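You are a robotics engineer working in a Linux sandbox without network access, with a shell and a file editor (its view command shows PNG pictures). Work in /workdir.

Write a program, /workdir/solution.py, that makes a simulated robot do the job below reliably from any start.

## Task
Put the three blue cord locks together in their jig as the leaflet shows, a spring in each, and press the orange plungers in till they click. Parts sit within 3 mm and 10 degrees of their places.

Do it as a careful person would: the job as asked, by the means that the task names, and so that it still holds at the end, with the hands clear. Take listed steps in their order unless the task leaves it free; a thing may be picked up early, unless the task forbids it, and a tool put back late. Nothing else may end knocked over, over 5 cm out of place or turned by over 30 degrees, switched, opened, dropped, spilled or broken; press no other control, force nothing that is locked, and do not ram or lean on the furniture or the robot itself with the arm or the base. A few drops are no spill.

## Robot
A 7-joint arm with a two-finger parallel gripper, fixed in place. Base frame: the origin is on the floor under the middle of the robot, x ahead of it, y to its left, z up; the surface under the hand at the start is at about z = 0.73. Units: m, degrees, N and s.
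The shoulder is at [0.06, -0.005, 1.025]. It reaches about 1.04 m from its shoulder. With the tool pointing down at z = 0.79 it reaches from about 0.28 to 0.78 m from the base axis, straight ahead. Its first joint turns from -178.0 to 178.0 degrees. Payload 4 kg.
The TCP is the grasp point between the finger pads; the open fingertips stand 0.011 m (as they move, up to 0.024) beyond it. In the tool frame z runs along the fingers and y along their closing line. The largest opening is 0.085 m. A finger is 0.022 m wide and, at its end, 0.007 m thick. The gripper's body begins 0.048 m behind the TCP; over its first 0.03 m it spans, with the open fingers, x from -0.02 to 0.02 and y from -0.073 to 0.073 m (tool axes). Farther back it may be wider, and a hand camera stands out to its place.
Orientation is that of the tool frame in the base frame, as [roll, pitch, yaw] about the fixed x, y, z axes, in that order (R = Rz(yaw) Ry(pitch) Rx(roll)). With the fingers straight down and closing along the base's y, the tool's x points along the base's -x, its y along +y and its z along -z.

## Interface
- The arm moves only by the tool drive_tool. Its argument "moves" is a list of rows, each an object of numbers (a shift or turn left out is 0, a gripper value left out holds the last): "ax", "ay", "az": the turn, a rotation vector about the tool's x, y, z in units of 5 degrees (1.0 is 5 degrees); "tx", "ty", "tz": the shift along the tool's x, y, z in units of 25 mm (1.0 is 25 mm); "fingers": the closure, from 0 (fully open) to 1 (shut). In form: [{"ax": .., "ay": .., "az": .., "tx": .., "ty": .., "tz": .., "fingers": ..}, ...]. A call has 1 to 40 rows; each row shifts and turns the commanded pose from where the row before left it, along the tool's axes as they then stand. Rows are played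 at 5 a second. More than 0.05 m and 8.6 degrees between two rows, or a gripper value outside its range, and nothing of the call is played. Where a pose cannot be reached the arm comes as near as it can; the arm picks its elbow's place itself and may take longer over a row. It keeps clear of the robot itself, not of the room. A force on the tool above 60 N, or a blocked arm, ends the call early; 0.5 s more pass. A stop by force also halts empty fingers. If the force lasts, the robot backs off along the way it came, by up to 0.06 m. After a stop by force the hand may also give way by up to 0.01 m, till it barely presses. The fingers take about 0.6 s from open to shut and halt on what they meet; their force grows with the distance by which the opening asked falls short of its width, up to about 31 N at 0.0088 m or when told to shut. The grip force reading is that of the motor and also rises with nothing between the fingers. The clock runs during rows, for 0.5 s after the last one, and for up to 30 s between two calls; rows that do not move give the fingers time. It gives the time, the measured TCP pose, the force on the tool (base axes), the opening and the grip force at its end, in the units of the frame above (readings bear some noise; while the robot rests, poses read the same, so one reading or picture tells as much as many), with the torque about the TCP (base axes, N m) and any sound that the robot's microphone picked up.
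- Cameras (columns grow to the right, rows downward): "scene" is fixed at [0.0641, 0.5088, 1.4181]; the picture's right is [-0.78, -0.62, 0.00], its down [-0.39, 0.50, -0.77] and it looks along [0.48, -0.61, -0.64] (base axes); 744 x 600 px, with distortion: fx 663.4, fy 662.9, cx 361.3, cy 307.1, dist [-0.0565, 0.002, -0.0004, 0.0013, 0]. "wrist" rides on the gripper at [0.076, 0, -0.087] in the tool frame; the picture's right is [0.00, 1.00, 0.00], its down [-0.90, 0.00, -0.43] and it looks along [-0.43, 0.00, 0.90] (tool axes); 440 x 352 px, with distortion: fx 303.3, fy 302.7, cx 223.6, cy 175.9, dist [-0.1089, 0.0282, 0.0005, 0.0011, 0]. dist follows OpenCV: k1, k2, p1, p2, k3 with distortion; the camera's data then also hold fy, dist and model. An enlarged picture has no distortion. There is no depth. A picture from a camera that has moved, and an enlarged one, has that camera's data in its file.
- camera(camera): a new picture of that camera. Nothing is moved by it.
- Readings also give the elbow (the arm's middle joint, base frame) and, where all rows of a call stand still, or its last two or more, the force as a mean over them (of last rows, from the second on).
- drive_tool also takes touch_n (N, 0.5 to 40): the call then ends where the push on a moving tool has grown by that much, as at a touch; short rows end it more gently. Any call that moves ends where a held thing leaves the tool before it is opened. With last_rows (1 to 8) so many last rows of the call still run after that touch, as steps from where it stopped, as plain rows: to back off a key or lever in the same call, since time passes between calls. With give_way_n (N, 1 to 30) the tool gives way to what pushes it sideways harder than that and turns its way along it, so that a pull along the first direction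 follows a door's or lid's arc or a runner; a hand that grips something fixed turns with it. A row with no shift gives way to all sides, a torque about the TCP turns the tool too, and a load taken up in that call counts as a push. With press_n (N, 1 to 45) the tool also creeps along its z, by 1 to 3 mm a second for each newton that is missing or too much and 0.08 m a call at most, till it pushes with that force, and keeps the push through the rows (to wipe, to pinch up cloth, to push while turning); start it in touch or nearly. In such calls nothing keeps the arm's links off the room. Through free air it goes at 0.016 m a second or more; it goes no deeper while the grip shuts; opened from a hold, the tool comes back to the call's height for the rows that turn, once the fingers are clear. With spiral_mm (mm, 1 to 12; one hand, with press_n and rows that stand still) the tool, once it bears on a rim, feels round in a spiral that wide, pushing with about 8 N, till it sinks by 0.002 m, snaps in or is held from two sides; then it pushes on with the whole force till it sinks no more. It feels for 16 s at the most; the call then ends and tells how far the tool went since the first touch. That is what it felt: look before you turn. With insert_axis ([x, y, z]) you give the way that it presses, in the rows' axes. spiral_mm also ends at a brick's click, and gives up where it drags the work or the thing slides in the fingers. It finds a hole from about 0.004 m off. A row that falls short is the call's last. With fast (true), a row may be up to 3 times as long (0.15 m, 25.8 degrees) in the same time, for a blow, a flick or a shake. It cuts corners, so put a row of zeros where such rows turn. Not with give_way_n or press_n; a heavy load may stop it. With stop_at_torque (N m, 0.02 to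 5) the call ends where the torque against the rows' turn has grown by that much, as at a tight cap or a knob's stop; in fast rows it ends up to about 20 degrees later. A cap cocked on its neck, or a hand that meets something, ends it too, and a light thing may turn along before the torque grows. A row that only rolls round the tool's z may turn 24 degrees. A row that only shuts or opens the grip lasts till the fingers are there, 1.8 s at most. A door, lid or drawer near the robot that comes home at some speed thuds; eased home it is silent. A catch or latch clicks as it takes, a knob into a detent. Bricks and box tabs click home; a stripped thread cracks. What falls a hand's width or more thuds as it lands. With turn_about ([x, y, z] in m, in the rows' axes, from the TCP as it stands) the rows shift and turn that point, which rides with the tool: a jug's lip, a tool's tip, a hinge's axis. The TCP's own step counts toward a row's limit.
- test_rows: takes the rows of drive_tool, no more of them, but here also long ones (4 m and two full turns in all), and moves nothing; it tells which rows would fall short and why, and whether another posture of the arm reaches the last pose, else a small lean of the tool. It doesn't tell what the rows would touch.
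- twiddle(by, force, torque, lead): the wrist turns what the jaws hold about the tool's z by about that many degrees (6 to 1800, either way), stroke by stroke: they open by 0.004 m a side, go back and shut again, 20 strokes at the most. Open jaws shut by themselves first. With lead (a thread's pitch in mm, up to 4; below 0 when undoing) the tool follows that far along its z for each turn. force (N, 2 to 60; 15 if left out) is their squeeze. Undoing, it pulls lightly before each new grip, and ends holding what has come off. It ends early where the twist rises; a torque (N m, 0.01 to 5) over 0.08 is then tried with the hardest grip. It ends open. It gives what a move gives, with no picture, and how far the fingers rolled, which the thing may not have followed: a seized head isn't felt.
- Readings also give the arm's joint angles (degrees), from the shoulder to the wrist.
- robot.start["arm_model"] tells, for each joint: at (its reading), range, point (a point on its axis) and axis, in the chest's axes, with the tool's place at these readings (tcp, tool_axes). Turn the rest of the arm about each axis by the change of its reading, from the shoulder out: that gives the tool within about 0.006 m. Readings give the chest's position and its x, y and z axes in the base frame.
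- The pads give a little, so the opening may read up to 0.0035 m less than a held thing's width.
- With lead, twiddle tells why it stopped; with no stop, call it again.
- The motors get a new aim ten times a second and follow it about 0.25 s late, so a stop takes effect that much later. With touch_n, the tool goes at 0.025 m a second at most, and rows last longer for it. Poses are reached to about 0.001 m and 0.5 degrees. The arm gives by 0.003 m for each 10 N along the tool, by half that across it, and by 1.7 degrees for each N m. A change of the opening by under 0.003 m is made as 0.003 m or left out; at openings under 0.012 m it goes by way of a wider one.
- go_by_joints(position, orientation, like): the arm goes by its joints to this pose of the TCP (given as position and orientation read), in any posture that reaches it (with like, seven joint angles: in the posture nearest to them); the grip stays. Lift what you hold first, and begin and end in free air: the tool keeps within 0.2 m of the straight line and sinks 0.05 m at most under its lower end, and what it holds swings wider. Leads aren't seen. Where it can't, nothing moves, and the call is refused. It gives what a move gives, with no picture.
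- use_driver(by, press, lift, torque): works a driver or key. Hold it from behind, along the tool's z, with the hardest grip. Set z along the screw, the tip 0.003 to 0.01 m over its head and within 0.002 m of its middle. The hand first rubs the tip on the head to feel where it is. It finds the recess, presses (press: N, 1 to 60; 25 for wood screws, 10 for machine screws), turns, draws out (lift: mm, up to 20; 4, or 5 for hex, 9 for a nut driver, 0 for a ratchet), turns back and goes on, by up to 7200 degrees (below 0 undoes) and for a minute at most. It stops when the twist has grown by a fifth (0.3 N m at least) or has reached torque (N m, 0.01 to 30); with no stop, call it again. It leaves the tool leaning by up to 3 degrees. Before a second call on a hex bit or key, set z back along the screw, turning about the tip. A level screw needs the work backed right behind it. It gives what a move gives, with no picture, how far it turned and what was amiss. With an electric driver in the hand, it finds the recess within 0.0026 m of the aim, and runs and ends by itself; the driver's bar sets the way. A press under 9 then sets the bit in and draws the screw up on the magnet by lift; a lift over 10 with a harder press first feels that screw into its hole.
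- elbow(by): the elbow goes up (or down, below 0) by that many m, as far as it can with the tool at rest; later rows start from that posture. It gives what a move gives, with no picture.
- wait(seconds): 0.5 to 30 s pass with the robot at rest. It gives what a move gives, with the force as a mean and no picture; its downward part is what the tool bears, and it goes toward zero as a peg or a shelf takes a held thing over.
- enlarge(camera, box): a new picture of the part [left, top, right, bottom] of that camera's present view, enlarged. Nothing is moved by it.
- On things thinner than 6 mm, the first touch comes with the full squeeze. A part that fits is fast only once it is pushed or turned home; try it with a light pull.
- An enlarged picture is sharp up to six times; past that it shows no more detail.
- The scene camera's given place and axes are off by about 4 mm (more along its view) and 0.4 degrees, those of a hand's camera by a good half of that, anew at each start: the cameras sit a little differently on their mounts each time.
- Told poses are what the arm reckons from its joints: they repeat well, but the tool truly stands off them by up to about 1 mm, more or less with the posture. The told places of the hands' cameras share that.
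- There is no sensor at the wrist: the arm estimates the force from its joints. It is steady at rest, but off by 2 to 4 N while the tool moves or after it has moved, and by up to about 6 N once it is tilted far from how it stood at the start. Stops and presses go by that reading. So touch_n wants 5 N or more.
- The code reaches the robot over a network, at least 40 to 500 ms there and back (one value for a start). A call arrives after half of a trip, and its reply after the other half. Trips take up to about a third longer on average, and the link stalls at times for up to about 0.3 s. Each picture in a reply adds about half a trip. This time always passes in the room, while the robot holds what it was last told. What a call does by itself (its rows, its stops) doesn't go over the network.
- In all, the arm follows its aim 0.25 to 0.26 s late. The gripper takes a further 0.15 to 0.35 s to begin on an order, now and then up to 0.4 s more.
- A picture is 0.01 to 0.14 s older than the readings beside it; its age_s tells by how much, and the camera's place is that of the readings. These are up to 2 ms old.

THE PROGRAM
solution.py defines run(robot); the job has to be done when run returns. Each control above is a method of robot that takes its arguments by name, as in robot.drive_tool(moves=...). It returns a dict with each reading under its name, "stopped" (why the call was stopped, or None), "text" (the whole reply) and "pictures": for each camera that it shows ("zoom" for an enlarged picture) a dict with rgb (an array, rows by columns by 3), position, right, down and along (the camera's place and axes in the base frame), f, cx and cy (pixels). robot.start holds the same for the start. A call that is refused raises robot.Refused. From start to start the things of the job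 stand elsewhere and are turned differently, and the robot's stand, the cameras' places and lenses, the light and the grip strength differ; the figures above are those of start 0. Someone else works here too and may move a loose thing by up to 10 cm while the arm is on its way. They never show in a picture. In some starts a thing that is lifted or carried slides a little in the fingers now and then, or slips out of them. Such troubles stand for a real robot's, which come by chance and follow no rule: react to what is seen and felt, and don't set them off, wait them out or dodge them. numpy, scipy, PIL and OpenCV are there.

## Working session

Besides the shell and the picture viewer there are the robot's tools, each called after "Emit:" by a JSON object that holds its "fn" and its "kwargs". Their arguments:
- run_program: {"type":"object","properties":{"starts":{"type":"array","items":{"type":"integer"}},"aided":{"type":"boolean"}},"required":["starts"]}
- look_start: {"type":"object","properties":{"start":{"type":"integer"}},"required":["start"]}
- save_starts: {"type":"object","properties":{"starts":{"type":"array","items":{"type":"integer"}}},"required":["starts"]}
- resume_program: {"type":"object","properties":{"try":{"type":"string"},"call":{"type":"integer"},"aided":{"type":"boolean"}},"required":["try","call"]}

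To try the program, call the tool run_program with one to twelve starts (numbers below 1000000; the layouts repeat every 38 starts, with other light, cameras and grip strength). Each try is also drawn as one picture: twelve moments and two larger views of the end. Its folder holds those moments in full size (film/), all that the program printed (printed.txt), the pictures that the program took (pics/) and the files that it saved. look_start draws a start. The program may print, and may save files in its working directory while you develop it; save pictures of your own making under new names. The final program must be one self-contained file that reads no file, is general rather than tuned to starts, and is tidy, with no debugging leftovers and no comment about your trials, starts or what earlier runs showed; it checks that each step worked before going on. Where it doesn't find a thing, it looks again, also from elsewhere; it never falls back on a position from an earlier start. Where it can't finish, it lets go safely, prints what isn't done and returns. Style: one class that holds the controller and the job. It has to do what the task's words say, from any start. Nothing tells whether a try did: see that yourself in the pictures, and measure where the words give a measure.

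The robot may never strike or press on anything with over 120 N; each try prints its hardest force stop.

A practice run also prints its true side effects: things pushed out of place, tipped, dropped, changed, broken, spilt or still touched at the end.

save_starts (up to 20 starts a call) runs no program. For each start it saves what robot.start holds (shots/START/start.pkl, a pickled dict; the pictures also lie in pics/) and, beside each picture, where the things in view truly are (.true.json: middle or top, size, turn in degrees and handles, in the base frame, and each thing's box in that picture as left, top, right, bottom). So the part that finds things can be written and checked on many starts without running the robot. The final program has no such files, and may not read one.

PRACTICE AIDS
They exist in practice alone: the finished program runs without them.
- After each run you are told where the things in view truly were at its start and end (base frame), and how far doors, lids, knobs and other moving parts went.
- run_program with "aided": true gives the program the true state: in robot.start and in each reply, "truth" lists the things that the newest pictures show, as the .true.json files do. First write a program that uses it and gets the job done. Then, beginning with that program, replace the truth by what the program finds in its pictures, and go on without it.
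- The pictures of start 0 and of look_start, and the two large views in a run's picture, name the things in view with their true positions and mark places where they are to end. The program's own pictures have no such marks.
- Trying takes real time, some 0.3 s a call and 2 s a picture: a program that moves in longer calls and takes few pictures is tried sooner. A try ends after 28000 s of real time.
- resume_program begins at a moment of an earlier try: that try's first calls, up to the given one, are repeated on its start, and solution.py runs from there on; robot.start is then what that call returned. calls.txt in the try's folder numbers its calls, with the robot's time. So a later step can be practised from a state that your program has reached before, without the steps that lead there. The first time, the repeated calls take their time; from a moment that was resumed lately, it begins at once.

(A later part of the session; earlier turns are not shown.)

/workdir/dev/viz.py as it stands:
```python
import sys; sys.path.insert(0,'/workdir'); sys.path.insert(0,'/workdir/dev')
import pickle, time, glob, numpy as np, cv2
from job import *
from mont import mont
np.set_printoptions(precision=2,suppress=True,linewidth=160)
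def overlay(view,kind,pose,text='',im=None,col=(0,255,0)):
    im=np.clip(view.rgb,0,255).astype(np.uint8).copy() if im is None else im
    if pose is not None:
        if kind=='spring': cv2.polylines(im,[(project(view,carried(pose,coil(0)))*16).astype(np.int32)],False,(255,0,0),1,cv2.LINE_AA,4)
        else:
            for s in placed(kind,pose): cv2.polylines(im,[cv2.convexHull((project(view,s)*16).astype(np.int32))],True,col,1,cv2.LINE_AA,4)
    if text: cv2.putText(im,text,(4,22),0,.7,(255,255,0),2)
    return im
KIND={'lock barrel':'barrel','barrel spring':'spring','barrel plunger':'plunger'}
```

```bash
cd /workdir && cp job.py /tmp/job_backup.py && ls && wc -l src/*.py job.py && cat dev/wrap.py dev/brief.sh dev/build.sh dev/ed.py
```

```text
__pycache__
dev
job.py
pics
runs
shots
solution.py
src
start0
   143 src/a_base.py
   321 src/b_vision.py
   123 src/c_survey.py
   151 src/d_arm.py
   765 src/e_job.py
  1503 job.py
  3006 total
"""dev wrapper: logs calls and draws fits"""
import sys, os, time, pickle, traceback
sys.path.insert(0,'/workdir'); sys.path.insert(0,'/workdir/dev')
import numpy as np, cv2
import job
from job import *
from viz import overlay
np.set_printoptions(precision=1,suppress=True,linewidth=200)
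LOG=[]; FITS=[]; DEPTH=[0]; CUR=[None]; TAG=['']
def log(*a): LOG.append(' '.join(str(x) for x in a))
def pstr(p):
    return '%s ax%s h%.0f'%(p[:3,3],np.round(p[:3,2],2).tolist(),heading(p[:3,0]))
def hook(name,getkind):
    f=getattr(job,name)
    def g(view,*a,**k):
        DEPTH[0]+=1
        try: r=f(view,*a,**k)
        finally: DEPTH[0]-=1
        if DEPTH[0]==0:
            fit=r[0] if isinstance(r,list) else r; kind=getkind(a); n=len(FITS)
            FITS.append(dict(fn=name,tag=TAG[0],kind=kind,args=a if name!='match_coil' else a,kw=k,rgb=view.rgb.astype(np.uint8),camera=view.camera,lens=view.lens,hidden=np.packbits(view.hidden),pose=fit.pose.copy(),score=fit.score,tool=CUR[0].tool))
            FITS[-1]['args']=[x for x in a if not(isinstance(x,np.ndarray) and x.dtype==bool)]; FITS[-1]['kw']={q:v for q,v in k.items() if q!='hidden'}
            log('    #%d %s %s %.2f %s'%(n,TAG[0],kind,fit.score,pstr(fit.pose)))
        return r
    setattr(job,name,g)
for n in('find_resting','find_shape','fit_outline'): hook(n,lambda a:a[0])
for n in('find_coil','match_coil'): hook(n,lambda a:'spring')
class Dev(CordLockJob):
    wides=[]
    def take_readings(s,r):
        super().take_readings(r); CUR[0]=s; s.reply=r
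        known=('time','position','orientation','contact_force','wrist_torque','width','grip_force','joint angles','elbow','joints allow','chest','mean force')
        ex=[l for l in r['text'].split('\n') if not l.startswith(known)]
        if ex or r['stopped']: log('      t%.0f'%r['time'],s.tool[:3,3],'F',s.force,'w%.1f'%s.width,r['stopped'],str(ex)[:200])
    def read_views(s,views):
        s.wides.append([dict(rgb=v.rgb.astype(np.uint8),camera=v.camera,lens=v.lens,hidden=np.packbits(v.hidden)) for v in views])
        r=super().read_views(views); log('    wide%d'%(len(s.wides)-1),[(x.kind[0],*x.xy.astype(int).tolist(),round(float(x.strength),2)) for x in r[:12]]); return r
def trace(name,after=None):
    f=getattr(Dev,name)
    def g(s,*a,**k):
        old=TAG[0]; TAG[0]=name
        if after is None: log('t%.0f'%s.reply['time'],name,*[x.kind+str(middle(x.kind,x.pose) if hasattr(x,'pose') else x.xy) if hasattr(x,'kind') else x for x in a if isinstance(x,(int,float,str)) or hasattr(x,'kind')])
        try: r=f(s,*a,**k)
        except Exception as e:
            if not getattr(e,'seen',0): log('  !!',name,repr(e)[:200],s.tool[:3,3],s.joints); e.seen=1
            raise
        finally: TAG[0]=old
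        if after: log('  ',name,after(s,r,*a))
        return r
    setattr(Dev,name,g)
for n in 'survey scan_jig search_near pick put_down insert check_lock press recover check_spot look_again unfold'.split(): trace(n)
trace('calibrate',lambda s,r,*a:(r,s.jig is not None and pstr(s.jig),s.mount[:3,3],np.round(Rotation.from_matrix(s.mount[:3,:3]).as_rotvec(degrees=True),2).tolist(),'leaflet',pstr(s.leaflet)))
trace('plan_grasp',lambda s,r,p:r and '%s %s yaw/tilt %s gap %d direct %s rest %d cost %.1f'%(p.kind,carried(r.tool,24*Z),np.array(yaw_and_tilt(r.tool)),r.gap,r.direct,r.rest,r.cost))
trace('measure_grip',lambda s,r:(r,pstr(s.held.grip),'w%.1f'%s.width))
trace('lower_into',lambda s,r,seat:(r,'foot-seat',s.held_pose()[:3,3]-seat[:3,3],'F',s.force))
def main(robot,cls=Dev):
    t0=time.time(); j=cls(robot)
    try: j.run()
    except Exception: log(traceback.format_exc()); print(traceback.format_exc()[-700:])
    log('end t%.0f real %.0f cpu %.0f'%(j.reply['time'],time.time()-t0,time.process_time())); print(LOG[-1])
    open('log.txt','w').write('\n'.join(LOG)+'\n')
    pickle.dump(dict(fits=FITS,wides=j.wides,jig=j.jig,leaflet=j.leaflet),open('fits.pkl','wb'))
#!/bin/sh
# brief view of a log
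grep -v -e '#[0-9]* calibrate' -e wide -e check_spot -e '#[0-9]* measure_grip' "$1/log.txt" | cut -c1-${2:-170}
#!/bin/sh
cd /workdir; cat src/*.py > job.py
def sub(f,a,b,n=1):
    p='/workdir/src/'+{'a':'a_base','b':'b_vision','c':'c_survey','d':'d_arm','e':'e_job'}[f]+'.py'
    s=open(p).read(); assert s.count(a)>=1,('missing',a[:60]); assert n==0 or s.count(a)==n,('count',s.count(a),a[:60])
    open(p,'w').write(s.replace(a,b))
def func(f,name,new):
    """replace a def (with its indentation) up to the next def/comment at the same or lower indentation"""
    import re
    p='/workdir/src/'+{'a':'a_base','b':'b_vision','c':'c_survey','d':'d_arm','e':'e_job'}[f]+'.py'
    s=open(p).read(); m=re.search(r'^( {0,4})def %s\('%name,s,re.M); ind=len(m.group(1))
    e=re.compile(r'\n\n+ {0,%d}\S'%ind).search(s,m.end()); e=e.start() if e else len(s.rstrip('\n'))
    open(p,'w').write(s[:m.start()]+new.strip('\n')+s[e:] if new.strip() else s[:m.start()].rstrip('\n')+s[e:])
```

```bash
cd /workdir && cat src/a_base.py src/b_vision.py
```

```text
"""Puts three barrel cord locks together in their jig: barrels, then springs, then plungers.

Lengths are in mm and angles in degrees, in the robot's base frame. A pose is a 4 x 4 matrix.
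A part's own frame has its origin under the middle of its foot, z along its axis and x along
the wide side of its oval section.
"""
import re
from collections import Counter
from functools import lru_cache
from itertools import product
from types import SimpleNamespace as Record

import cv2
import numpy as np
from scipy.optimize import least_squares
from scipy.spatial.transform import Rotation

X, Y, Z = np.eye(3)

# The work.
TABLE = 730.0
PLATE = TABLE + 8.0
SOCKET_PITCH = 53.7
SOCKET_DEPTH = 12.0
KINDS = ("barrel", "spring", "plunger")
HEIGHT = {"barrel": 36.0, "spring": 16.0, "plunger": 32.0}
SEAT = {"barrel": PLATE, "spring": PLATE + 3.0, "plunger": PLATE + 19.5}
RIM = PLATE + HEIGHT["barrel"]
LEAFLET_WIDTH, LEAFLET_HEIGHT, LEAFLET_SLOPE = 420.0, 265.0, np.tan(np.radians(60))

# The robot.
SHOULDER = np.array([60.0, -5.0, 1025.0])
UPPER_ARM, FOREARM, WRIST_TO_TCP = 420.8, 314.3, 309.5
WRIST_REACH = 733.0
FINGERTIP = 24.0
FULL_OPENING = 85.0

# Maps of the table have cells of 1 mm, with x along their rows.
MAP_CORNER, MAP_SHAPE = np.array([100.0, -700.0]), (1400, 1100)


# ---------------------------------------------------------------------------------------------
# Geometry
# ---------------------------------------------------------------------------------------------

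def wrap(angle, period=360.0):
    return (angle + period / 2) % period - period / 2


def heading(vector):
    return np.degrees(np.arctan2(vector[1], vector[0]))


def unit(vector):
    return vector / max(np.linalg.norm(vector), 1e-9)


def turn(vector):
    """Rotation matrix of a rotation vector."""
    return cv2.Rodrigues(np.radians(np.asarray(vector, float)))[0]


def pose_of(position=(0, 0, 0), axes=np.eye(3)):
    pose = np.eye(4)
    pose[:3, :3], pose[:3, 3] = axes, position
    return pose


def shifted(pose, shift):
    return pose_of(pose[:3, 3] + shift, pose[:3, :3])


def carried(pose, points):
    return np.asarray(points, float) @ pose[:3, :3].T + pose[:3, 3]


def tool_axes(yaw, tilt=0.0):
    """Yaw is the heading of the camera's side; a positive tilt swings the fingertips that way."""
    return turn(yaw * Z) @ np.diag([1.0, -1.0, -1.0]) @ turn(tilt * Y)


def yaw_and_tilt(pose):
    return heading(pose[:3, 1]) + 90, np.degrees(np.arctan2(pose[2, 0], -pose[2, 2]))


def oval(a, b, z, power=2.8):
    angle = np.arange(64) * np.pi / 32
    c, s = np.cos(angle), np.sin(angle)
    radius = (np.abs(c / a) ** power + np.abs(s / b) ** power) ** (-1 / power)
    return np.c_[radius * c, radius * s, np.full(64, float(z))]


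def loft(*sections):
    return np.vstack([oval(*section) for section in sections])


def box(x, y, z, step=1e3):
    """Points on the faces of a box, at most `step` apart."""
    ticks = [np.linspace(*span, int(np.ceil(abs(span[1] - span[0]) / step)) + 1) for span in (x, y, z)]
    grid = np.array(list(product(*ticks)))
    return grid[((grid == grid.min(0)) | (grid == grid.max(0))).any(1)]


def coil(phase):
    """Centre line of a spring's wire: six turns, the outer two closed."""
    turns = np.linspace(0, 6, 145)
    angle = np.radians(360 * turns + phase)
    return np.c_[5.45 * np.cos(angle), 5.45 * np.sin(angle), np.interp(turns, [0, 1, 5, 6], [0.5, 1.6, 14.4, 15.5])]


# Each thing as a list of convex solids.
SOLIDS = {
    "barrel": [loft((12.2, 8.8, 0), (12.7, 9.3, 0.5), (12.7, 9.3, 35.5), (12.2, 8.8, 36))],
    "spring": [loft((6, 6, 0, 2), (6, 6, 16, 2))],
    "plunger": [loft((8.3, 5, 0), (9.8, 6.5, 1.8), (9.8, 6.5, 22)),
                loft((12.7, 9.3, 21.4), (12.7, 9.3, 28.9), (11.7, 8.3, 30.7), (5, 3.5, 32))],
    "socket": [loft((17.15, 13.7, 0), (17.15, 13.7, SOCKET_DEPTH))],
    "seated barrel": [loft((12.7, 9.3, 11), (12.7, 9.3, 35.5), (12.2, 8.8, 36))],
}
SOLIDS["seated plunger"] = SOLIDS["plunger"][1:]
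POINTS = {kind: np.vstack(solids) for kind, solids in SOLIDS.items()}

# The ways in which a part can rest: the turn from upright, and after what yaw it looks the same.
RESTS = {
    "barrel": [(0 * X, 180), (90 * X, 180), (90 * Y, 180)],
    "spring": [(0 * X, 1), (90 * X, 180)],
    "plunger": [(0 * X, 180), (180 * X, 180), (82 * X, 360), (82 * Y, 360)],
}


def middle(kind, pose):
    return carried(pose, POINTS[kind][:, 2].max() / 2 * Z)


def resting(kind, axes, xy, ground):
    """Pose of a part so turned, with its middle over `xy` and its lowest point on the ground."""
    foot = np.asarray(xy)[:2] - axes[:2, 2] * HEIGHT[kind] / 2
    return pose_of([*foot, ground - (POINTS[kind] @ axes[2]).min()], axes)


def end_for_end(kind, pose):
    return pose @ pose_of(HEIGHT[kind] * Z, turn(180 * X))


# ---------------------------------------------------------------------------------------------
# Pictures
# ---------------------------------------------------------------------------------------------

# The least score of a fit that counts as having seen the thing.
SURE = {"barrel": 0.58, "spring": 0.63, "plunger": 0.58, "socket": 0.6}


def view_of(picture):
    """An undistorted picture as a view: its pixels, its camera's pose and its lens matrix."""
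    u, _, vt = np.linalg.svd(np.array([picture["right"], picture["down"], picture["along"]]).T)
    lens = np.array([[picture["f"], 0, picture["cx"]], [0, picture["f"], picture["cy"]], [0, 0, 1.0]])
    camera = pose_of(1000 * np.asarray(picture["position"]), u @ vt)
    return Record(rgb=np.asarray(picture["rgb"], np.float32), camera=camera, lens=lens)


def project(view, points):
    rays = (points - view.camera[:3, 3]) @ view.camera[:3, :3] @ view.lens.T
    return rays[..., :2] / np.maximum(rays[..., 2:], 1.0)


def on_level(view, pixel, z):
    """Where the ray through a pixel meets a level plane."""
    ray = view.camera[:3, :3] @ np.linalg.solve(view.lens, [*pixel, 1.0])
    return view.camera[:3, 3] + ray * (z - view.camera[2, 3]) / ray[2]


def scale_at(view, point):
    """Pixels per mm."""
    return view.lens[0, 0] / ((point - view.camera[:3, 3]) @ view.camera[:3, 2])


def in_picture(view, pixels, border=0):
    return ((pixels >= border) & (pixels < np.array(view.rgb.shape[1::-1]) - border)).all(-1)


def rescaled(view, point, scale):
    """The view resampled to so many pixels per mm at a point."""
    factor = scale / scale_at(view, point)
    rgb = cv2.resize(view.rgb, None, fx=factor, fy=factor,
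                     interpolation=cv2.INTER_AREA if factor < 1 else cv2.INTER_CUBIC)
    resize = np.array([[factor, 0, (factor - 1) / 2], [0, factor, (factor - 1) / 2], [0, 0, 1]])
    return Record(rgb=rgb, camera=view.camera, lens=resize @ view.lens)


def from_above(view, image, z):
    """An image of the view laid on the level z of the map; NaN where it doesn't reach."""
    plane = np.c_[X, Y, np.array([*MAP_CORNER, z]) - view.camera[:3, 3]]
    return cv2.warpPerspective(image.astype(np.float32), view.lens @ view.camera[:3, :3].T @ plane, MAP_SHAPE[::-1],
                               flags=cv2.INTER_LINEAR | cv2.WARP_INVERSE_MAP, borderValue=np.nan)


def sample(image, pixels):
    pixels = np.asarray(pixels, np.float32).reshape(len(pixels), -1, 2)
    return cv2.remap(image, pixels, None, cv2.INTER_LINEAR, borderValue=np.nan)


def blur(image, sigma):
    return cv2.GaussianBlur(image, (0, 0), sigma)


def gradient(image):
    return np.dstack([cv2.Sobel(image, cv2.CV_32F, 1, 0), cv2.Sobel(image, cv2.CV_32F, 0, 1)])


def grown(mask, radius):
    disc = cv2.getStructuringElement(cv2.MORPH_ELLIPSE, (2 * int(radius) + 1,) * 2)
    return cv2.dilate(mask.astype(np.uint8), disc) > 0


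def filled(shape, outlines):
    """Mask of the convex hulls of some sets of pixels."""
    mask = np.zeros(shape[:2], np.uint8)
    for pixels in outlines:
        cv2.fillConvexPoly(mask, cv2.convexHull(np.round(8 * pixels).astype(np.int32)), 1, shift=3)
    return mask > 0


def silhouette(view, solids):
    return filled(view.rgb.shape, [project(view, points) for points in solids])


def placed(kind, pose):
    return [carried(pose, points) for points in SOLIDS[kind]]


def peaks(score, radius, least):
    """Local maxima as (value, column, row), the highest first."""
    highest = cv2.dilate(score, np.ones((2 * radius + 1,) * 2, np.uint8))
    rows, columns = np.nonzero((score >= highest) & (score > least))
    return sorted(zip(score[rows, columns], columns, rows), reverse=True)


def tints(view):
    """Log ratios of red and of green to blue, with the light's own cast taken off."""
    logs = np.log(blur(view.rgb, 0.8) + 10)
    ratios = logs[..., :2] - logs[..., 2:]
    plain = (np.abs(ratios) < 0.4).all(-1) & (view.rgb.max(-1) < 250)
    return np.moveaxis(ratios - (np.median(ratios[plain], axis=0) if plain.any() else 0), -1, 0)


def colour_mask(view, kind):
    """Pixels of the colour of a barrel or of a plunger, whose top sunlight can bleach to cream."""
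    if kind == "socket":
        return view.rgb.mean(2) < np.percentile(view.rgb, 25)
    red, green = tints(view)
    if kind.endswith("barrel"):
        return (red < -0.3) & (green < -0.15)
    orange = (red > 0.85) & (green > 0.2 * red) & (green < 0.75 * red)
    return orange | (view.rgb[..., 0] > 243) & (view.rgb[..., 2] < 205) & (red > 0.1)


def contrast(view, kind):
    """An image that is high on that kind of thing and low around it."""
    weights = {"barrel": [-0.5, -0.5, 1], "plunger": [1, 0, -0.75], "socket": [-0.33, -0.33, -0.33]}
    return blur(view.rgb @ np.float32(weights[kind.split()[-1]]), 1.0)


def outline(view, kind, pose, hidden):
    """Points along a thing's visible outline (in its own frame), with their normals in the picture."""
    points, normals = [], []
    solids = [project(view, solid) for solid in placed(kind, pose)]
    for i, (solid, pixels) in enumerate(zip(SOLIDS[kind], solids)):
        a = cv2.convexHull(pixels.astype(np.float32), returnPoints=False).ravel()
        b = np.roll(a, -1)
        edges = pixels[b] - pixels[a]
        lengths = np.linalg.norm(edges, axis=1) + 1e-9
        ends = np.cumsum(lengths)
        along = (np.arange(120) + 0.5) / 120 * ends[-1]
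        k = np.searchsorted(ends, along)
        t = ((ends[k] - along) / lengths[k])[:, None]
        spots = pixels[a[k]] * t + pixels[b[k]] * (1 - t)
        normal = edges[k][:, ::-1] * [1, -1] / lengths[k, None]
        normal *= np.sign(((spots - pixels.mean(0)) * normal).sum(1))[:, None]
        covered = hidden | filled(hidden.shape, solids[:i] + solids[i + 1:])
        free = sample(covered.astype(np.float32), spots + 2 * normal)[:, 0] == 0
        points.append((solid[a[k]] * t + solid[b[k]] * (1 - t))[free])
        normals.append(normal[free])
    return np.vstack(points), np.vstack(normals)


def edge_offsets(image, pixels, normals, reach):
    """How far out along each normal the image falls most steeply, and how steeply."""
    steps = np.arange(-reach - 1.5, reach + 1.6, 0.5)
    profile = sample(image, pixels[:, None] + steps[:, None] * normals[:, None])
    fall = np.nan_to_num(profile[:, :-2] - profile[:, 2:])
    best = fall[:, 1:-1].argmax(1) + 1
    before, top, after = (fall[np.arange(len(fall)), best + i] for i in (-1, 0, 1))
    fine = np.clip((before - after) / 2 / np.minimum(before - 2 * top + after, -1e-6), -1, 1)
    return steps[best + 1] + fine / 2, top


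def fit_outline(view, kind, guess, slack, axes=np.eye(3), hidden=None, reach=3.0):
    """Refines a pose by the thing's outline.

    `slack` tells how far the guess may be off: three shifts along `axes` and three turns about them.
    The fit's score is the share of the outline that lies on an edge.
    """
    image = contrast(view, kind)
    hidden = np.zeros(image.shape, bool) if hidden is None else hidden
    pivot = carried(guess, POINTS[kind].mean(0))
    scale, slack = scale_at(view, pivot), np.array([*slack, 0.15])

    def pose_at(state):
        rotation = turn(axes @ state[3:6])
        return pose_of(pivot + axes @ state[:3] - rotation @ pivot, rotation) @ guess

    state, score = np.zeros(7), 0.0
    for width in reach * np.array([1, 1, 0.7, 0.5, 0.3, 0.2, 0.2]):
        pose = pose_at(state)
        points, normals = outline(view, kind, pose, hidden)
        if len(points) < 25:
            return Record(pose=guess, score=0.0)
        pixels = project(view, carried(pose, points))
        offsets, steepness = edge_offsets(image, pixels, normals, max(width, 0.8) * scale)
        misses = offsets / scale - state[6]
        trust = np.clip(steepness / max(0.3 * np.percentile(steepness, 75), 1.5), 0, 1) ** 2
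        slopes = [((project(view, carried(pose_at(state + 0.01 * step), points)) - pixels) * normals).sum(1)
                  for step in np.eye(7)[:6]]
        slopes = np.c_[np.array(slopes).T * 100 / scale, np.ones(len(points))]
        change = np.zeros(7)
        for _ in range(5):
            spread = max(width / 4, 0.15)
            weights = trust / (spread ** 2 + (misses - slopes @ change) ** 2) / 6
            change = np.linalg.solve(slopes.T * weights @ slopes + np.diag(slack ** -2),
                                     slopes.T * weights @ misses - state / slack ** 2)
        state = state + change
        score = float(np.mean(trust * np.exp(-((misses - slopes @ change) / 0.45) ** 2)))
    return Record(pose=pose_at(state), score=score)


def slide_template(view, image, kind, guess, draw, reach, method=cv2.TM_CCORR):
    """Slides the drawing of a part over the image; the best pose on the guess's level and its score."""
    centre = middle(kind, guess)
    scale, pixels = scale_at(view, centre), project(view, carried(guess, POINTS[kind]))
    border = (1.0 if kind == "spring" else 3.0) * scale
    low, high = np.floor(pixels.min(0) - border).astype(int), np.ceil(pixels.max(0) + border).astype(int)
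    start = np.maximum(low - int(reach * scale), 0)
    stop = np.maximum(high + int(reach * scale), 0)
    window = image[start[1]:stop[1], start[0]:stop[0]]
    if (np.array(window.shape[1::-1]) < high - low).any():
        return Record(pose=guess, score=0.0)
    template = draw(lambda points: project(view, carried(guess, points)) - low, (high - low)[::-1])
    _, score, _, corner = cv2.minMaxLoc(cv2.matchTemplate(window, template, method))
    found = on_level(view, project(view, centre) + start + corner - low, centre[2])
    return Record(pose=shifted(guess, found - centre), score=score)


def match_shape(view, kind, guesses, reach):
    """Each guess moved to where its silhouette best fits the edges and the colour, the best first."""
    def draw(to_pixels, shape):
        inside = filled(shape, [to_pixels(solid) for solid in SOLIDS[kind]]).astype(np.float32)
        rim = gradient(blur(inside, 0.8))
        return np.dstack([0.7 * rim / np.linalg.norm(rim, axis=2).sum(), 0.3 * inside / inside.sum()])

    view = rescaled(view, middle(kind, guesses[0]), 2.0)
    edges = gradient(contrast(view, kind))
    edges /= np.linalg.norm(edges, axis=2, keepdims=True) + 15
    image = np.dstack([edges, colour_mask(view, kind).astype(np.float32)])
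    return sorted((slide_template(view, image, kind, guess, draw, reach) for guess in guesses),
                  key=lambda fit: -fit.score)


COIL_SCALE = 4.0  # pixels per mm at which springs are matched


def grain(grey):
    """Direction and clarity of the fine lines in an image, whether they are bright or dark."""
    gx, gy = cv2.split(gradient(blur(grey, 0.2 * COIL_SCALE) - blur(grey, 0.6 * COIL_SCALE)))
    tensor = blur(np.dstack([gx * gx - gy * gy, 2 * gx * gy, gx * gx + gy * gy]), 0.4 * COIL_SCALE)
    return tensor[..., :2] / (tensor[..., 2] + 0.1 * cv2.blur(tensor[..., 2], (25, 25)) + 400)[..., None]


def match_coil(view, guesses, reach, hidden=None):
    """Each guess moved to where the drawn wire of a spring best matches the picture, the best first."""
    def draw(to_pixels, shape):
        canvas = np.zeros(2 * np.array(shape), np.uint8)
        line = np.round((2 * to_pixels(wire) + 0.5) * 16).astype(np.int32)
        cv2.polylines(canvas, [line], False, 255, int(1.4 * COIL_SCALE), cv2.LINE_AA, 4)
        return grain(cv2.resize(canvas, None, fx=0.5, fy=0.5, interpolation=cv2.INTER_AREA).astype(np.float32))

    wire = coil(0)
    view = rescaled(view, middle("spring", guesses[0]), COIL_SCALE)
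    image = grain(view.rgb.mean(2))
    if hidden is not None:
        image[cv2.resize(hidden.astype(np.uint8), image.shape[1::-1]) > 0] = 0
    image += 1e-3
    fits = [slide_template(view, image, "spring", guess, draw, reach, cv2.TM_CCORR_NORMED) for guess in guesses]
    return sorted(fits, key=lambda fit: -fit.score)


def spun(pose, step):
    """A spring's pose turned round its own axis in steps."""
    return [pose @ pose_of(axes=turn(angle * Z)) for angle in range(0, 360, step)]


def tipped(kind, pose, rotation):
    """A pose turned about the part's middle by a rotation vector in the base frame."""
    centre = middle(kind, pose)
    return pose_of(centre - turn(rotation) @ centre, turn(rotation)) @ pose


def find_shape(view, kind, guesses, reach, slack, axes=np.eye(3), hidden=None):
    """The best of some guesses, moved by up to `reach` and then refined by the outline."""
    rough = match_shape(view, kind, guesses, reach)[0]
    fit = fit_outline(view, kind, rough.pose, slack, axes, hidden)
    return Record(pose=fit.pose, score=(fit.score + rough.score) / 2)


def find_coil(view, guesses, reach, tips, hidden=None):
    """The best of some guesses for a spring, moved by up to `reach` and then tried with small turns."""
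    fit = match_coil(view, [pose for guess in guesses for pose in spun(guess, 90)], reach, hidden)[0]
    fit = match_coil(view, spun(fit.pose, 30), 3, hidden)[0]
    for tip in tips:
        poses = [tipped("spring", fit.pose, step * tip) for step in (-3, -2, -1, 1, 2, 3)]
        best = match_coil(view, [pose @ pose_of(axes=turn(spin * Z)) for pose in poses for spin in (-20, 0, 20)],
                          3, hidden)[0]
        fit = best if best.score > fit.score + 0.015 else fit
    return fit


def find_resting(view, kind, xy, ground, reach, hidden=None):
    """The pose of a part that rests on the ground within `reach` of `xy`, however it stands or lies."""
    fits = []
    for tip, period in RESTS[kind]:
        guesses = [resting(kind, turn(yaw * Z) @ turn(tip), xy, ground) for yaw in range(0, period, 15)]
        if kind == "spring":
            fits.append(find_coil(view, guesses, reach, [3 * Z] if tip.any() else [], hidden))
        else:
            fits.append(find_shape(view, kind, guesses, reach, [3, 3, 0.3, 0.3, 0.3, 15], hidden=hidden))
    best = max(fits, key=lambda fit: fit.score + 0.04 * (fit is fits[0]))
    if kind != "spring" and best.score < 0.8:
        leaning = [find_shape(view, kind, [fit.pose], 3, [3, 3, 3, 20, 20, 20], hidden=hidden) for fit in fits]
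        best = max([best, *leaning], key=lambda fit: fit.score + 0.08 * (fit is best))
    if kind == "barrel" and not mouth_first(view, best.pose):
        best.pose = end_for_end(kind, best.pose)
    if kind == "plunger" and not holds_orange(view, best.pose):
        best.score = 0.0
    return best


def holds_orange(view, pose):
    """Whether a plunger's silhouette has the strong colour that wood and sunlight lack."""
    inside = silhouette(view, placed("plunger", pose))
    return inside.any() and np.percentile(tints(view)[0][inside], 97) > 0.7


def mouth_first(view, pose):
    """Whether the z of a barrel's pose points to its mouth, and not to its closed end."""
    blue = contrast(view, "barrel")

    def level(points):
        return np.median(np.nan_to_num(sample(blue, project(view, carried(pose, points)))))

    if pose[2, 2] > 0.7:
        return level(oval(5, 3, 36)) < 0.75 * level(oval(11.5, 8.2, 36))
    side = 9.3 * Y * np.sign((view.camera[:3, 3] - pose[:3, 3]) @ pose[:3, 1])
    disc = oval(2.5, 2.5, 0)[:, [0, 2, 1]] + side
    return level(disc + 26 * Z) < level(disc + 10 * Z)
```

```bash
cd /workdir && cat src/c_survey.py src/d_arm.py
```

```text
# ---------------------------------------------------------------------------------------------
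# The table as a whole
# ---------------------------------------------------------------------------------------------

def cells(points):
    """Map coordinates (column, row) of points."""
    return np.asarray(points)[..., :2] - MAP_CORNER


def map_value(table_map, points):
    column, row = np.moveaxis(np.clip(cells(points) + 0.5, 0, np.array(MAP_SHAPE[::-1]) - 1).astype(int), -1, 0)
    return table_map[row, column]


def mean_of(layers):
    """Mean of some maps over those that reach each cell; NaN where none does."""
    total, count = np.zeros(MAP_SHAPE, np.float32), np.zeros(MAP_SHAPE, np.float32)
    for layer in layers:
        total += np.nan_to_num(layer)
        count += np.isfinite(layer)
    return total / np.where(count > 0, count, np.nan)


def socket_pose(jig, index):
    return jig @ pose_of((index - 1) * SOCKET_PITCH * X)


def plate_solids(jig):
    return [carried(jig, box((-82, 82), (-27, 27), (-8, 0))), carried(jig, box((-105, 105), (-12, 12), (-8, -2)))]


def jig_solids(jig):
    return plate_solids(jig) + [placed("socket", socket_pose(jig, index))[0] for index in range(3)]


def jig_candidates(views):
    """Poses at which three dark rings stand in a row, the likeliest first."""
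    radius = np.hypot(*np.mgrid[-22:23, -22:23])
    ring = blur(((radius > 10.5) & (radius < 16.5)).astype(np.float32), 1.5)
    score = np.zeros(MAP_SHAPE, np.float32)
    for view in views:
        dark = from_above(view, -np.log(view.rgb.mean(2) + 20), PLATE + 8)
        unseen, dark = grown(np.isnan(dark), 18), np.nan_to_num(dark, nan=-5.0)
        spread = np.sqrt(np.abs(cv2.blur(dark ** 2, ring.shape) - cv2.blur(dark, ring.shape) ** 2) + 0.01)
        match = cv2.filter2D(dark, -1, ring - ring.mean()) / (ring.size * ring.std() * spread)
        score = np.maximum(score, np.where(unseen, 0, match))
    near = cv2.dilate(score, np.ones((7, 7), np.uint8))
    yaws = np.arange(0, 180, 2)
    arms = SOCKET_PITCH * np.c_[np.cos(np.radians(yaws)), np.sin(np.radians(yaws))]
    found = []
    for value, *cell in peaks(score, 12, 0.25)[:60]:
        ends = [np.nan_to_num(sample(image, cell + side * arms)[:, 0]) for image in (near, score) for side in (-1, 1)]
        worth = np.minimum(np.minimum(ends[0], ends[1]), value) + 0.1 * (ends[2] + ends[3])
        found.append((worth.max(), pose_of([*(MAP_CORNER + cell), PLATE], turn(yaws[worth.argmax()] * Z))))
    return [pose for worth, pose in sorted(found, key=lambda entry: -entry[0]) if worth > 0.25]


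def find_leaflet(views, jig):
    """Pose of the middle of the leaflet's foot, a long dark-to-bright edge behind the jig; x points back."""
    back = jig[:3, 1] * np.sign(jig[:3, 1] @ (jig[:3, 3] - SHOULDER))
    slopes = (gradient(blur(from_above(view, np.log(view.rgb.mean(2) + 20), TABLE), 1.5)) @ np.float32(back[:2])
              for view in views)
    rise = cv2.dilate(np.nan_to_num(mean_of(np.clip(slope / 0.3, -1, 1) for slope in slopes)), np.ones((3, 3)))
    across, along = np.meshgrid(np.arange(60.0, 300), np.arange(-500.0, 500), indexing="ij")
    best, foot = 0.35, None
    for yaw in np.arange(-30, 30.1, 0.5):
        frame = pose_of([*jig[:2, 3], TABLE], turn((heading(back) + yaw) * Z))
        strip = np.nan_to_num(sample(rise, cells(carried(frame, np.dstack([across, along, 0 * along])))))
        _, value, _, (column, row) = cv2.minMaxLoc(cv2.blur(strip, (int(LEAFLET_WIDTH), 1)))
        if value > best:
            best, foot = value, frame @ pose_of([across[row, column], along[row, column], 0])
    return foot


def leaflet_solid(foot):
    half, depth = LEAFLET_WIDTH / 2 + 12, LEAFLET_HEIGHT / LEAFLET_SLOPE
    profile = [(-4, 0), (depth - 4, LEAFLET_HEIGHT), (depth + 40, 0)]
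    return carried(foot, [(x, y, z) for x, z in profile for y in (-half, half)])


def leaflet_heights(foot):
    """Height map of the leaflet and of the stores that stand beside it, farther back."""
    columns, rows = np.meshgrid(np.arange(MAP_SHAPE[1]), np.arange(MAP_SHAPE[0]))
    x, y = np.moveaxis((np.dstack([columns, rows]) + MAP_CORNER - foot[:2, 3]) @ foot[:2, :2], -1, 0)
    foot_line = np.where(np.abs(y) < LEAFLET_WIDTH / 2 + 12, -4, 50)
    return (TABLE + np.clip((x - foot_line) * LEAFLET_SLOPE, 0, LEAFLET_HEIGHT) + 70 * (x > 90)).astype(np.float32)


def glints(view, hidden):
    """Map of fine detail that runs in more than one direction, as a spring's does."""
    hidden = ~(from_above(view, hidden, TABLE + 8) == 0)
    slope = np.nan_to_num(gradient(blur(from_above(view, np.log(view.rgb.mean(2) + 30), TABLE + 8), 0.7)))
    gx, gy = cv2.split(slope * ~hidden[..., None])
    xx, yy, xy = cv2.split(blur(np.dstack([gx * gx, gy * gy, gx * gy]), 4))
    return np.where(hidden, np.nan, np.sqrt(np.abs((xx + yy) / 2 - np.hypot((xx - yy) / 2, xy))))


def read_table(views, jig):
    """What wide views show: where they saw the table, its bare and its cluttered places, and possible parts."""
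    layers = {name: [] for name in ("tint", "glint", "barrel", "plunger")}
    for view in views:
        red, green = tints(view)
        colours = {kind: grown(~grown(~colour_mask(view, kind), 1), 1) for kind in ("barrel", "plunger")}
        images = {"tint": np.clip(np.maximum(red, green - np.minimum(red, 0)), 0, 0.5), **colours}
        for name, image in images.items():
            layers[name].append((view, np.where(view.hidden, np.nan, image)))
        scale = scale_at(view, on_level(view, np.array(view.hidden.shape[::-1]) / 2, TABLE))
        busy = grown(view.hidden | colours["barrel"] | colours["plunger"], 4 * scale)
        layers["glint"].append((view, busy | grown(silhouette(view, jig_solids(jig)), 3 * scale)))

    tint = mean_of(from_above(view, image, TABLE + 12) for view, image in layers["tint"])
    glint = np.nan_to_num(np.exp(mean_of(np.log(glints(view, busy) + 0.01) for view, busy in layers["glint"])))
    tinted = ~grown(~grown(tint > 0.2, 3), 3)
    clutter = grown(~grown(~tinted, 16), 24) & tinted
    scores = {"spring": glint}
    for kind in ("barrel", "plunger"):
        share = mean_of(from_above(view, image, TABLE + 22) for view, image in layers[kind])
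        scores[kind] = blur(np.nan_to_num(share), 7)
    spots = [Record(kind=kind, xy=MAP_CORNER + cell, strength=value) for kind in KINDS
             for value, *cell in peaks(scores[kind], 10, 0.15 if kind == "spring" else 0.1)]
    return Record(seen=np.isfinite(tint), bare=(tint < 0.13) & (glint < 0.15), clutter=clutter, spots=spots)


# ---------------------------------------------------------------------------------------------
# The arm and the hand
# ---------------------------------------------------------------------------------------------

def wrist_of(pose):
    return pose[:3, 3] - WRIST_TO_TCP * pose[:3, 2]


def bearing(point):
    """Heading of a point as seen from the shoulder."""
    return heading(np.asarray(point)[:2] - SHOULDER[:2])


def reachable(pose, spare=0.0):
    """Whether the arm gets to a pose with its elbow up and its joints clear of their stops."""
    arm = wrist_of(pose) - SHOULDER
    length = np.linalg.norm(arm)
    if not 290 + spare < length < WRIST_REACH - spare or np.hypot(*arm[:2]) < 200:
        return False
    droop = np.arccos((length ** 2 + FOREARM ** 2 - UPPER_ARM ** 2) / (2 * length * FOREARM))
    elbow_axis = unit(np.cross(Z, arm))
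    forearm = turn(np.degrees(droop) * elbow_axis) @ arm / length
    hand_axis = unit(np.cross(forearm, pose[:3, 2]))
    twist, bend, roll = np.degrees(np.arccos(np.clip(
        [hand_axis @ elbow_axis, forearm @ pose[:3, 2], -hand_axis @ pose[:3, 1]], -1, 1)))
    return twist < 100 and 18 < bend < 112 and roll < 160 - spare


def within_reach(pose):
    """The pose, drawn level toward the shoulder if the arm is too short for it."""
    x, y, z = wrist_of(pose) - SHOULDER
    excess = np.hypot(x, y) - np.sqrt(max((WRIST_REACH - 0.5) ** 2 - z ** 2, 0))
    return shifted(pose, -max(excess, 0) * unit(np.array([x, y, 0])))


def finger_boxes(inner, outer):
    """Boxes (x, y and z spans) of the fingers, as their faces move between two half openings."""
    one = [((-11, 11), (inner, outer + 7), (-14, FINGERTIP)), ((-11, 11), (outer, outer + 13.5), (-14, 18)),
           ((-14, 14), (outer, outer + 31), (-27, -11))]
    return one + [(x, (-y[1], -y[0]), z) for x, y, z in one]


@lru_cache(maxsize=None)
def hand_points(closed, opened):
    """Points on the hand in the tool's frame, for all openings between two."""
    body = [((-20, 20), (-45, 45), (-80, -25)), ((-14, 14), (-73, 73), (-85, -48)), ((-40, 40), (-40, 40), (-145, -85)),
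            ((-55, -32), (-20, 20), (-120, -82)), ((40, 98), (-14, 14), (-116, -83)),
            ((-46, 78), (-47, 47), (-165, -141)), ((-46, 46), (-46, 46), (-350, -165))]
    return np.vstack([box(*spans, step=5) for spans in finger_boxes(closed / 2, opened / 2)]
                     + [box(*spans, step=24) for spans in body])


def headroom(heights, pose, points):
    """How far a pose could sink before these points of the hand met the height map."""
    points = carried(pose, points)
    return (points[:, 2] - map_value(heights, points)).min()


def between(start, goal, step):
    """Poses on the straight way from one pose to another, without the first."""
    rotation = Rotation.from_matrix(goal[:3, :3] @ start[:3, :3].T).as_rotvec(degrees=True)
    shift = goal[:3, 3] - start[:3, 3]
    count = int(max(np.linalg.norm(shift) / step, np.linalg.norm(rotation) / 8)) + 1
    return [pose_of(start[:3, 3] + t * shift, turn(t * rotation) @ start[:3, :3])
            for t in np.arange(1, count + 1) / count]


def swing(start, start_yaw, goal):
    """Poses from one to another, with the wrist going straight and the hand turning within its stops."""
    (yaw, tilt), start_tilt = yaw_and_tilt(goal), yaw_and_tilt(start)[1]
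    yaw = bearing(wrist_of(goal)) + wrap(yaw - bearing(wrist_of(goal)))
    dip = min(abs(yaw - start_yaw) / 120, 1)
    poses = []
    for t in np.linspace(0, 1, 2 + int(abs(yaw - start_yaw) / 5 + abs(tilt - start_tilt) / 4
                                       + np.linalg.norm(goal[:3, 3] - start[:3, 3]) / 22)):
        lean = (start_tilt + t * (tilt - start_tilt)) * (1 - 0.7 * dip * np.sin(np.pi * t))
        axes = tool_axes(start_yaw + t * (yaw - start_yaw), lean)
        position = (1 - t) * wrist_of(start) + t * wrist_of(goal) + WRIST_TO_TCP * axes[:, 2]
        poses.append(pose_of([*position[:2], (1 - t) * start[2, 3] + t * goal[2, 3]], axes))
    return poses


# Where the pads take each part: a stretch of its axis, and how far the fingertips go down it.
GRIP_LINE = {"barrel": (8.0, 36.0), "spring": (0.0, 16.0), "plunger": (21.5, 30.5)}
GRIP_DEPTH = {"barrel": 12.0, "spring": 9.0, "plunger": 8.5}
PAD_MARKS = np.array([[0, 0, FINGERTIP], [15, 0, 0], [0, 15, 0]])  # points by which grasps are compared


def lean_of(axis, yaw):
    """The tilt at which a hand with that yaw points straight down a part's axis."""
    return np.degrees(np.arctan2(-axis @ turn(yaw * Z)[:, 0], axis[2]))


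def closings(kind, pose):
    """The yaws with which the hand can close on a part, as (yaw, the part's width, whether on its flats)."""
    if kind != "spring":
        lines = [(pose[:3, 1], 19, True), (pose[:3, 0], 26, False)]
    elif abs(pose[2, 2]) > 0.97:
        lines = [(turn(yaw * Z)[:, 0], 12, True) for yaw in range(0, 180, 15)]
    else:
        lines = [(unit(np.cross(Z, pose[:3, 2])), 12, True)]
    return [(heading(line) + side, width, flats) for line, width, flats in lines if abs(line[2]) < 0.5
            for side in (-90, 90)]


def next_leans(kind, lean):
    """The leans at which a part may be put down again, each with what that costs."""
    if abs(lean) < 25:
        return [(0.0, 0.0)]
    flat = np.sign(lean) * (82.0 if kind == "plunger" else 90.0)
    if abs(lean) > 135:
        return [(flat, 0.0), (-flat, 0.0), (np.sign(lean) * 180.0, 8.0)]
    return [(0.0, 0.0), (flat, 8.0)] + [(np.sign(lean) * 10.0, 0.3)] * (kind == "spring")


def grasps(kind, pose, heights, gap):
    """The ways to take a part with so much room beside each pad.

    A grasp is `direct` if the part can go from it into the jig; otherwise the part is to be put down
    with the lean `rest` and taken again.
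    """
    ends = [pose, end_for_end(kind, pose)] if kind == "spring" else [pose]
    for part, (yaw, width, flats) in ((part, closing) for part in ends for closing in closings(kind, part)):
        lean, hand = lean_of(part[:3, 2], yaw), hand_points(width, width + 2 * gap)
        if kind == "spring" and abs(lean) > 110:
            continue
        line = carried(part, np.linspace(*GRIP_LINE[kind], 29)[:, None] * Z)
        top = line[:, 2].max()
        centre = line[line[:, 2] > top - GRIP_DEPTH[kind]].mean(0)
        offsets = (0, -4, 4, -8, 8) if abs(lean) < 25 else range(-16, 17, 2)
        for tilt, offset in product(range(-45, 50, 5) if abs(lean) > 25 else range(-40, 50, 10), offsets):
            axes = tool_axes(yaw, tilt)
            tip = np.array([*centre[:2], top - GRIP_DEPTH[kind]]) + offset * turn(yaw * Z)[:, 0]
            tool = pose_of(tip - FINGERTIP * axes[:, 2], axes)
            tool[2, 3] -= min(headroom(heights, tool, hand) - 1.2, 0)
            x, _, z = carried(np.linalg.inv(tool), line).T
            hold = np.clip(np.minimum(11 - np.abs(x), FINGERTIP - z) / 2.5, 0, 1).mean() * np.ptp(GRIP_LINE[kind])
            if hold < 1.5 or not reachable(tool, 4) or not reachable(shifted(tool, 45 * Z), 4):
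                continue
            for rest, cost in next_leans(kind, lean):
                change = wrap(rest - lean)
                down = -tool_axes(yaw, tilt + change)[2]
                body = carried(np.linalg.inv(tool) @ part, POINTS[kind])
                if abs(tilt + change) > 55 or (hand @ down).max() > (body @ down).max() - 1.5:
                    continue
                direct = flats and tilt == 0 and abs(lean) < 5 and hold > 0.45 * GRIP_DEPTH[kind]
                cost += (5 * (not direct) + (not flats) + max(abs(tilt), abs(tilt + change)) / 40 + abs(offset) / 12
                         + 6 * max(0, 1 - hold / (0.85 * GRIP_DEPTH[kind])))
                yield Record(tool=tool, part=part, width=width, gap=gap, direct=direct, rest=rest, cost=cost)
```

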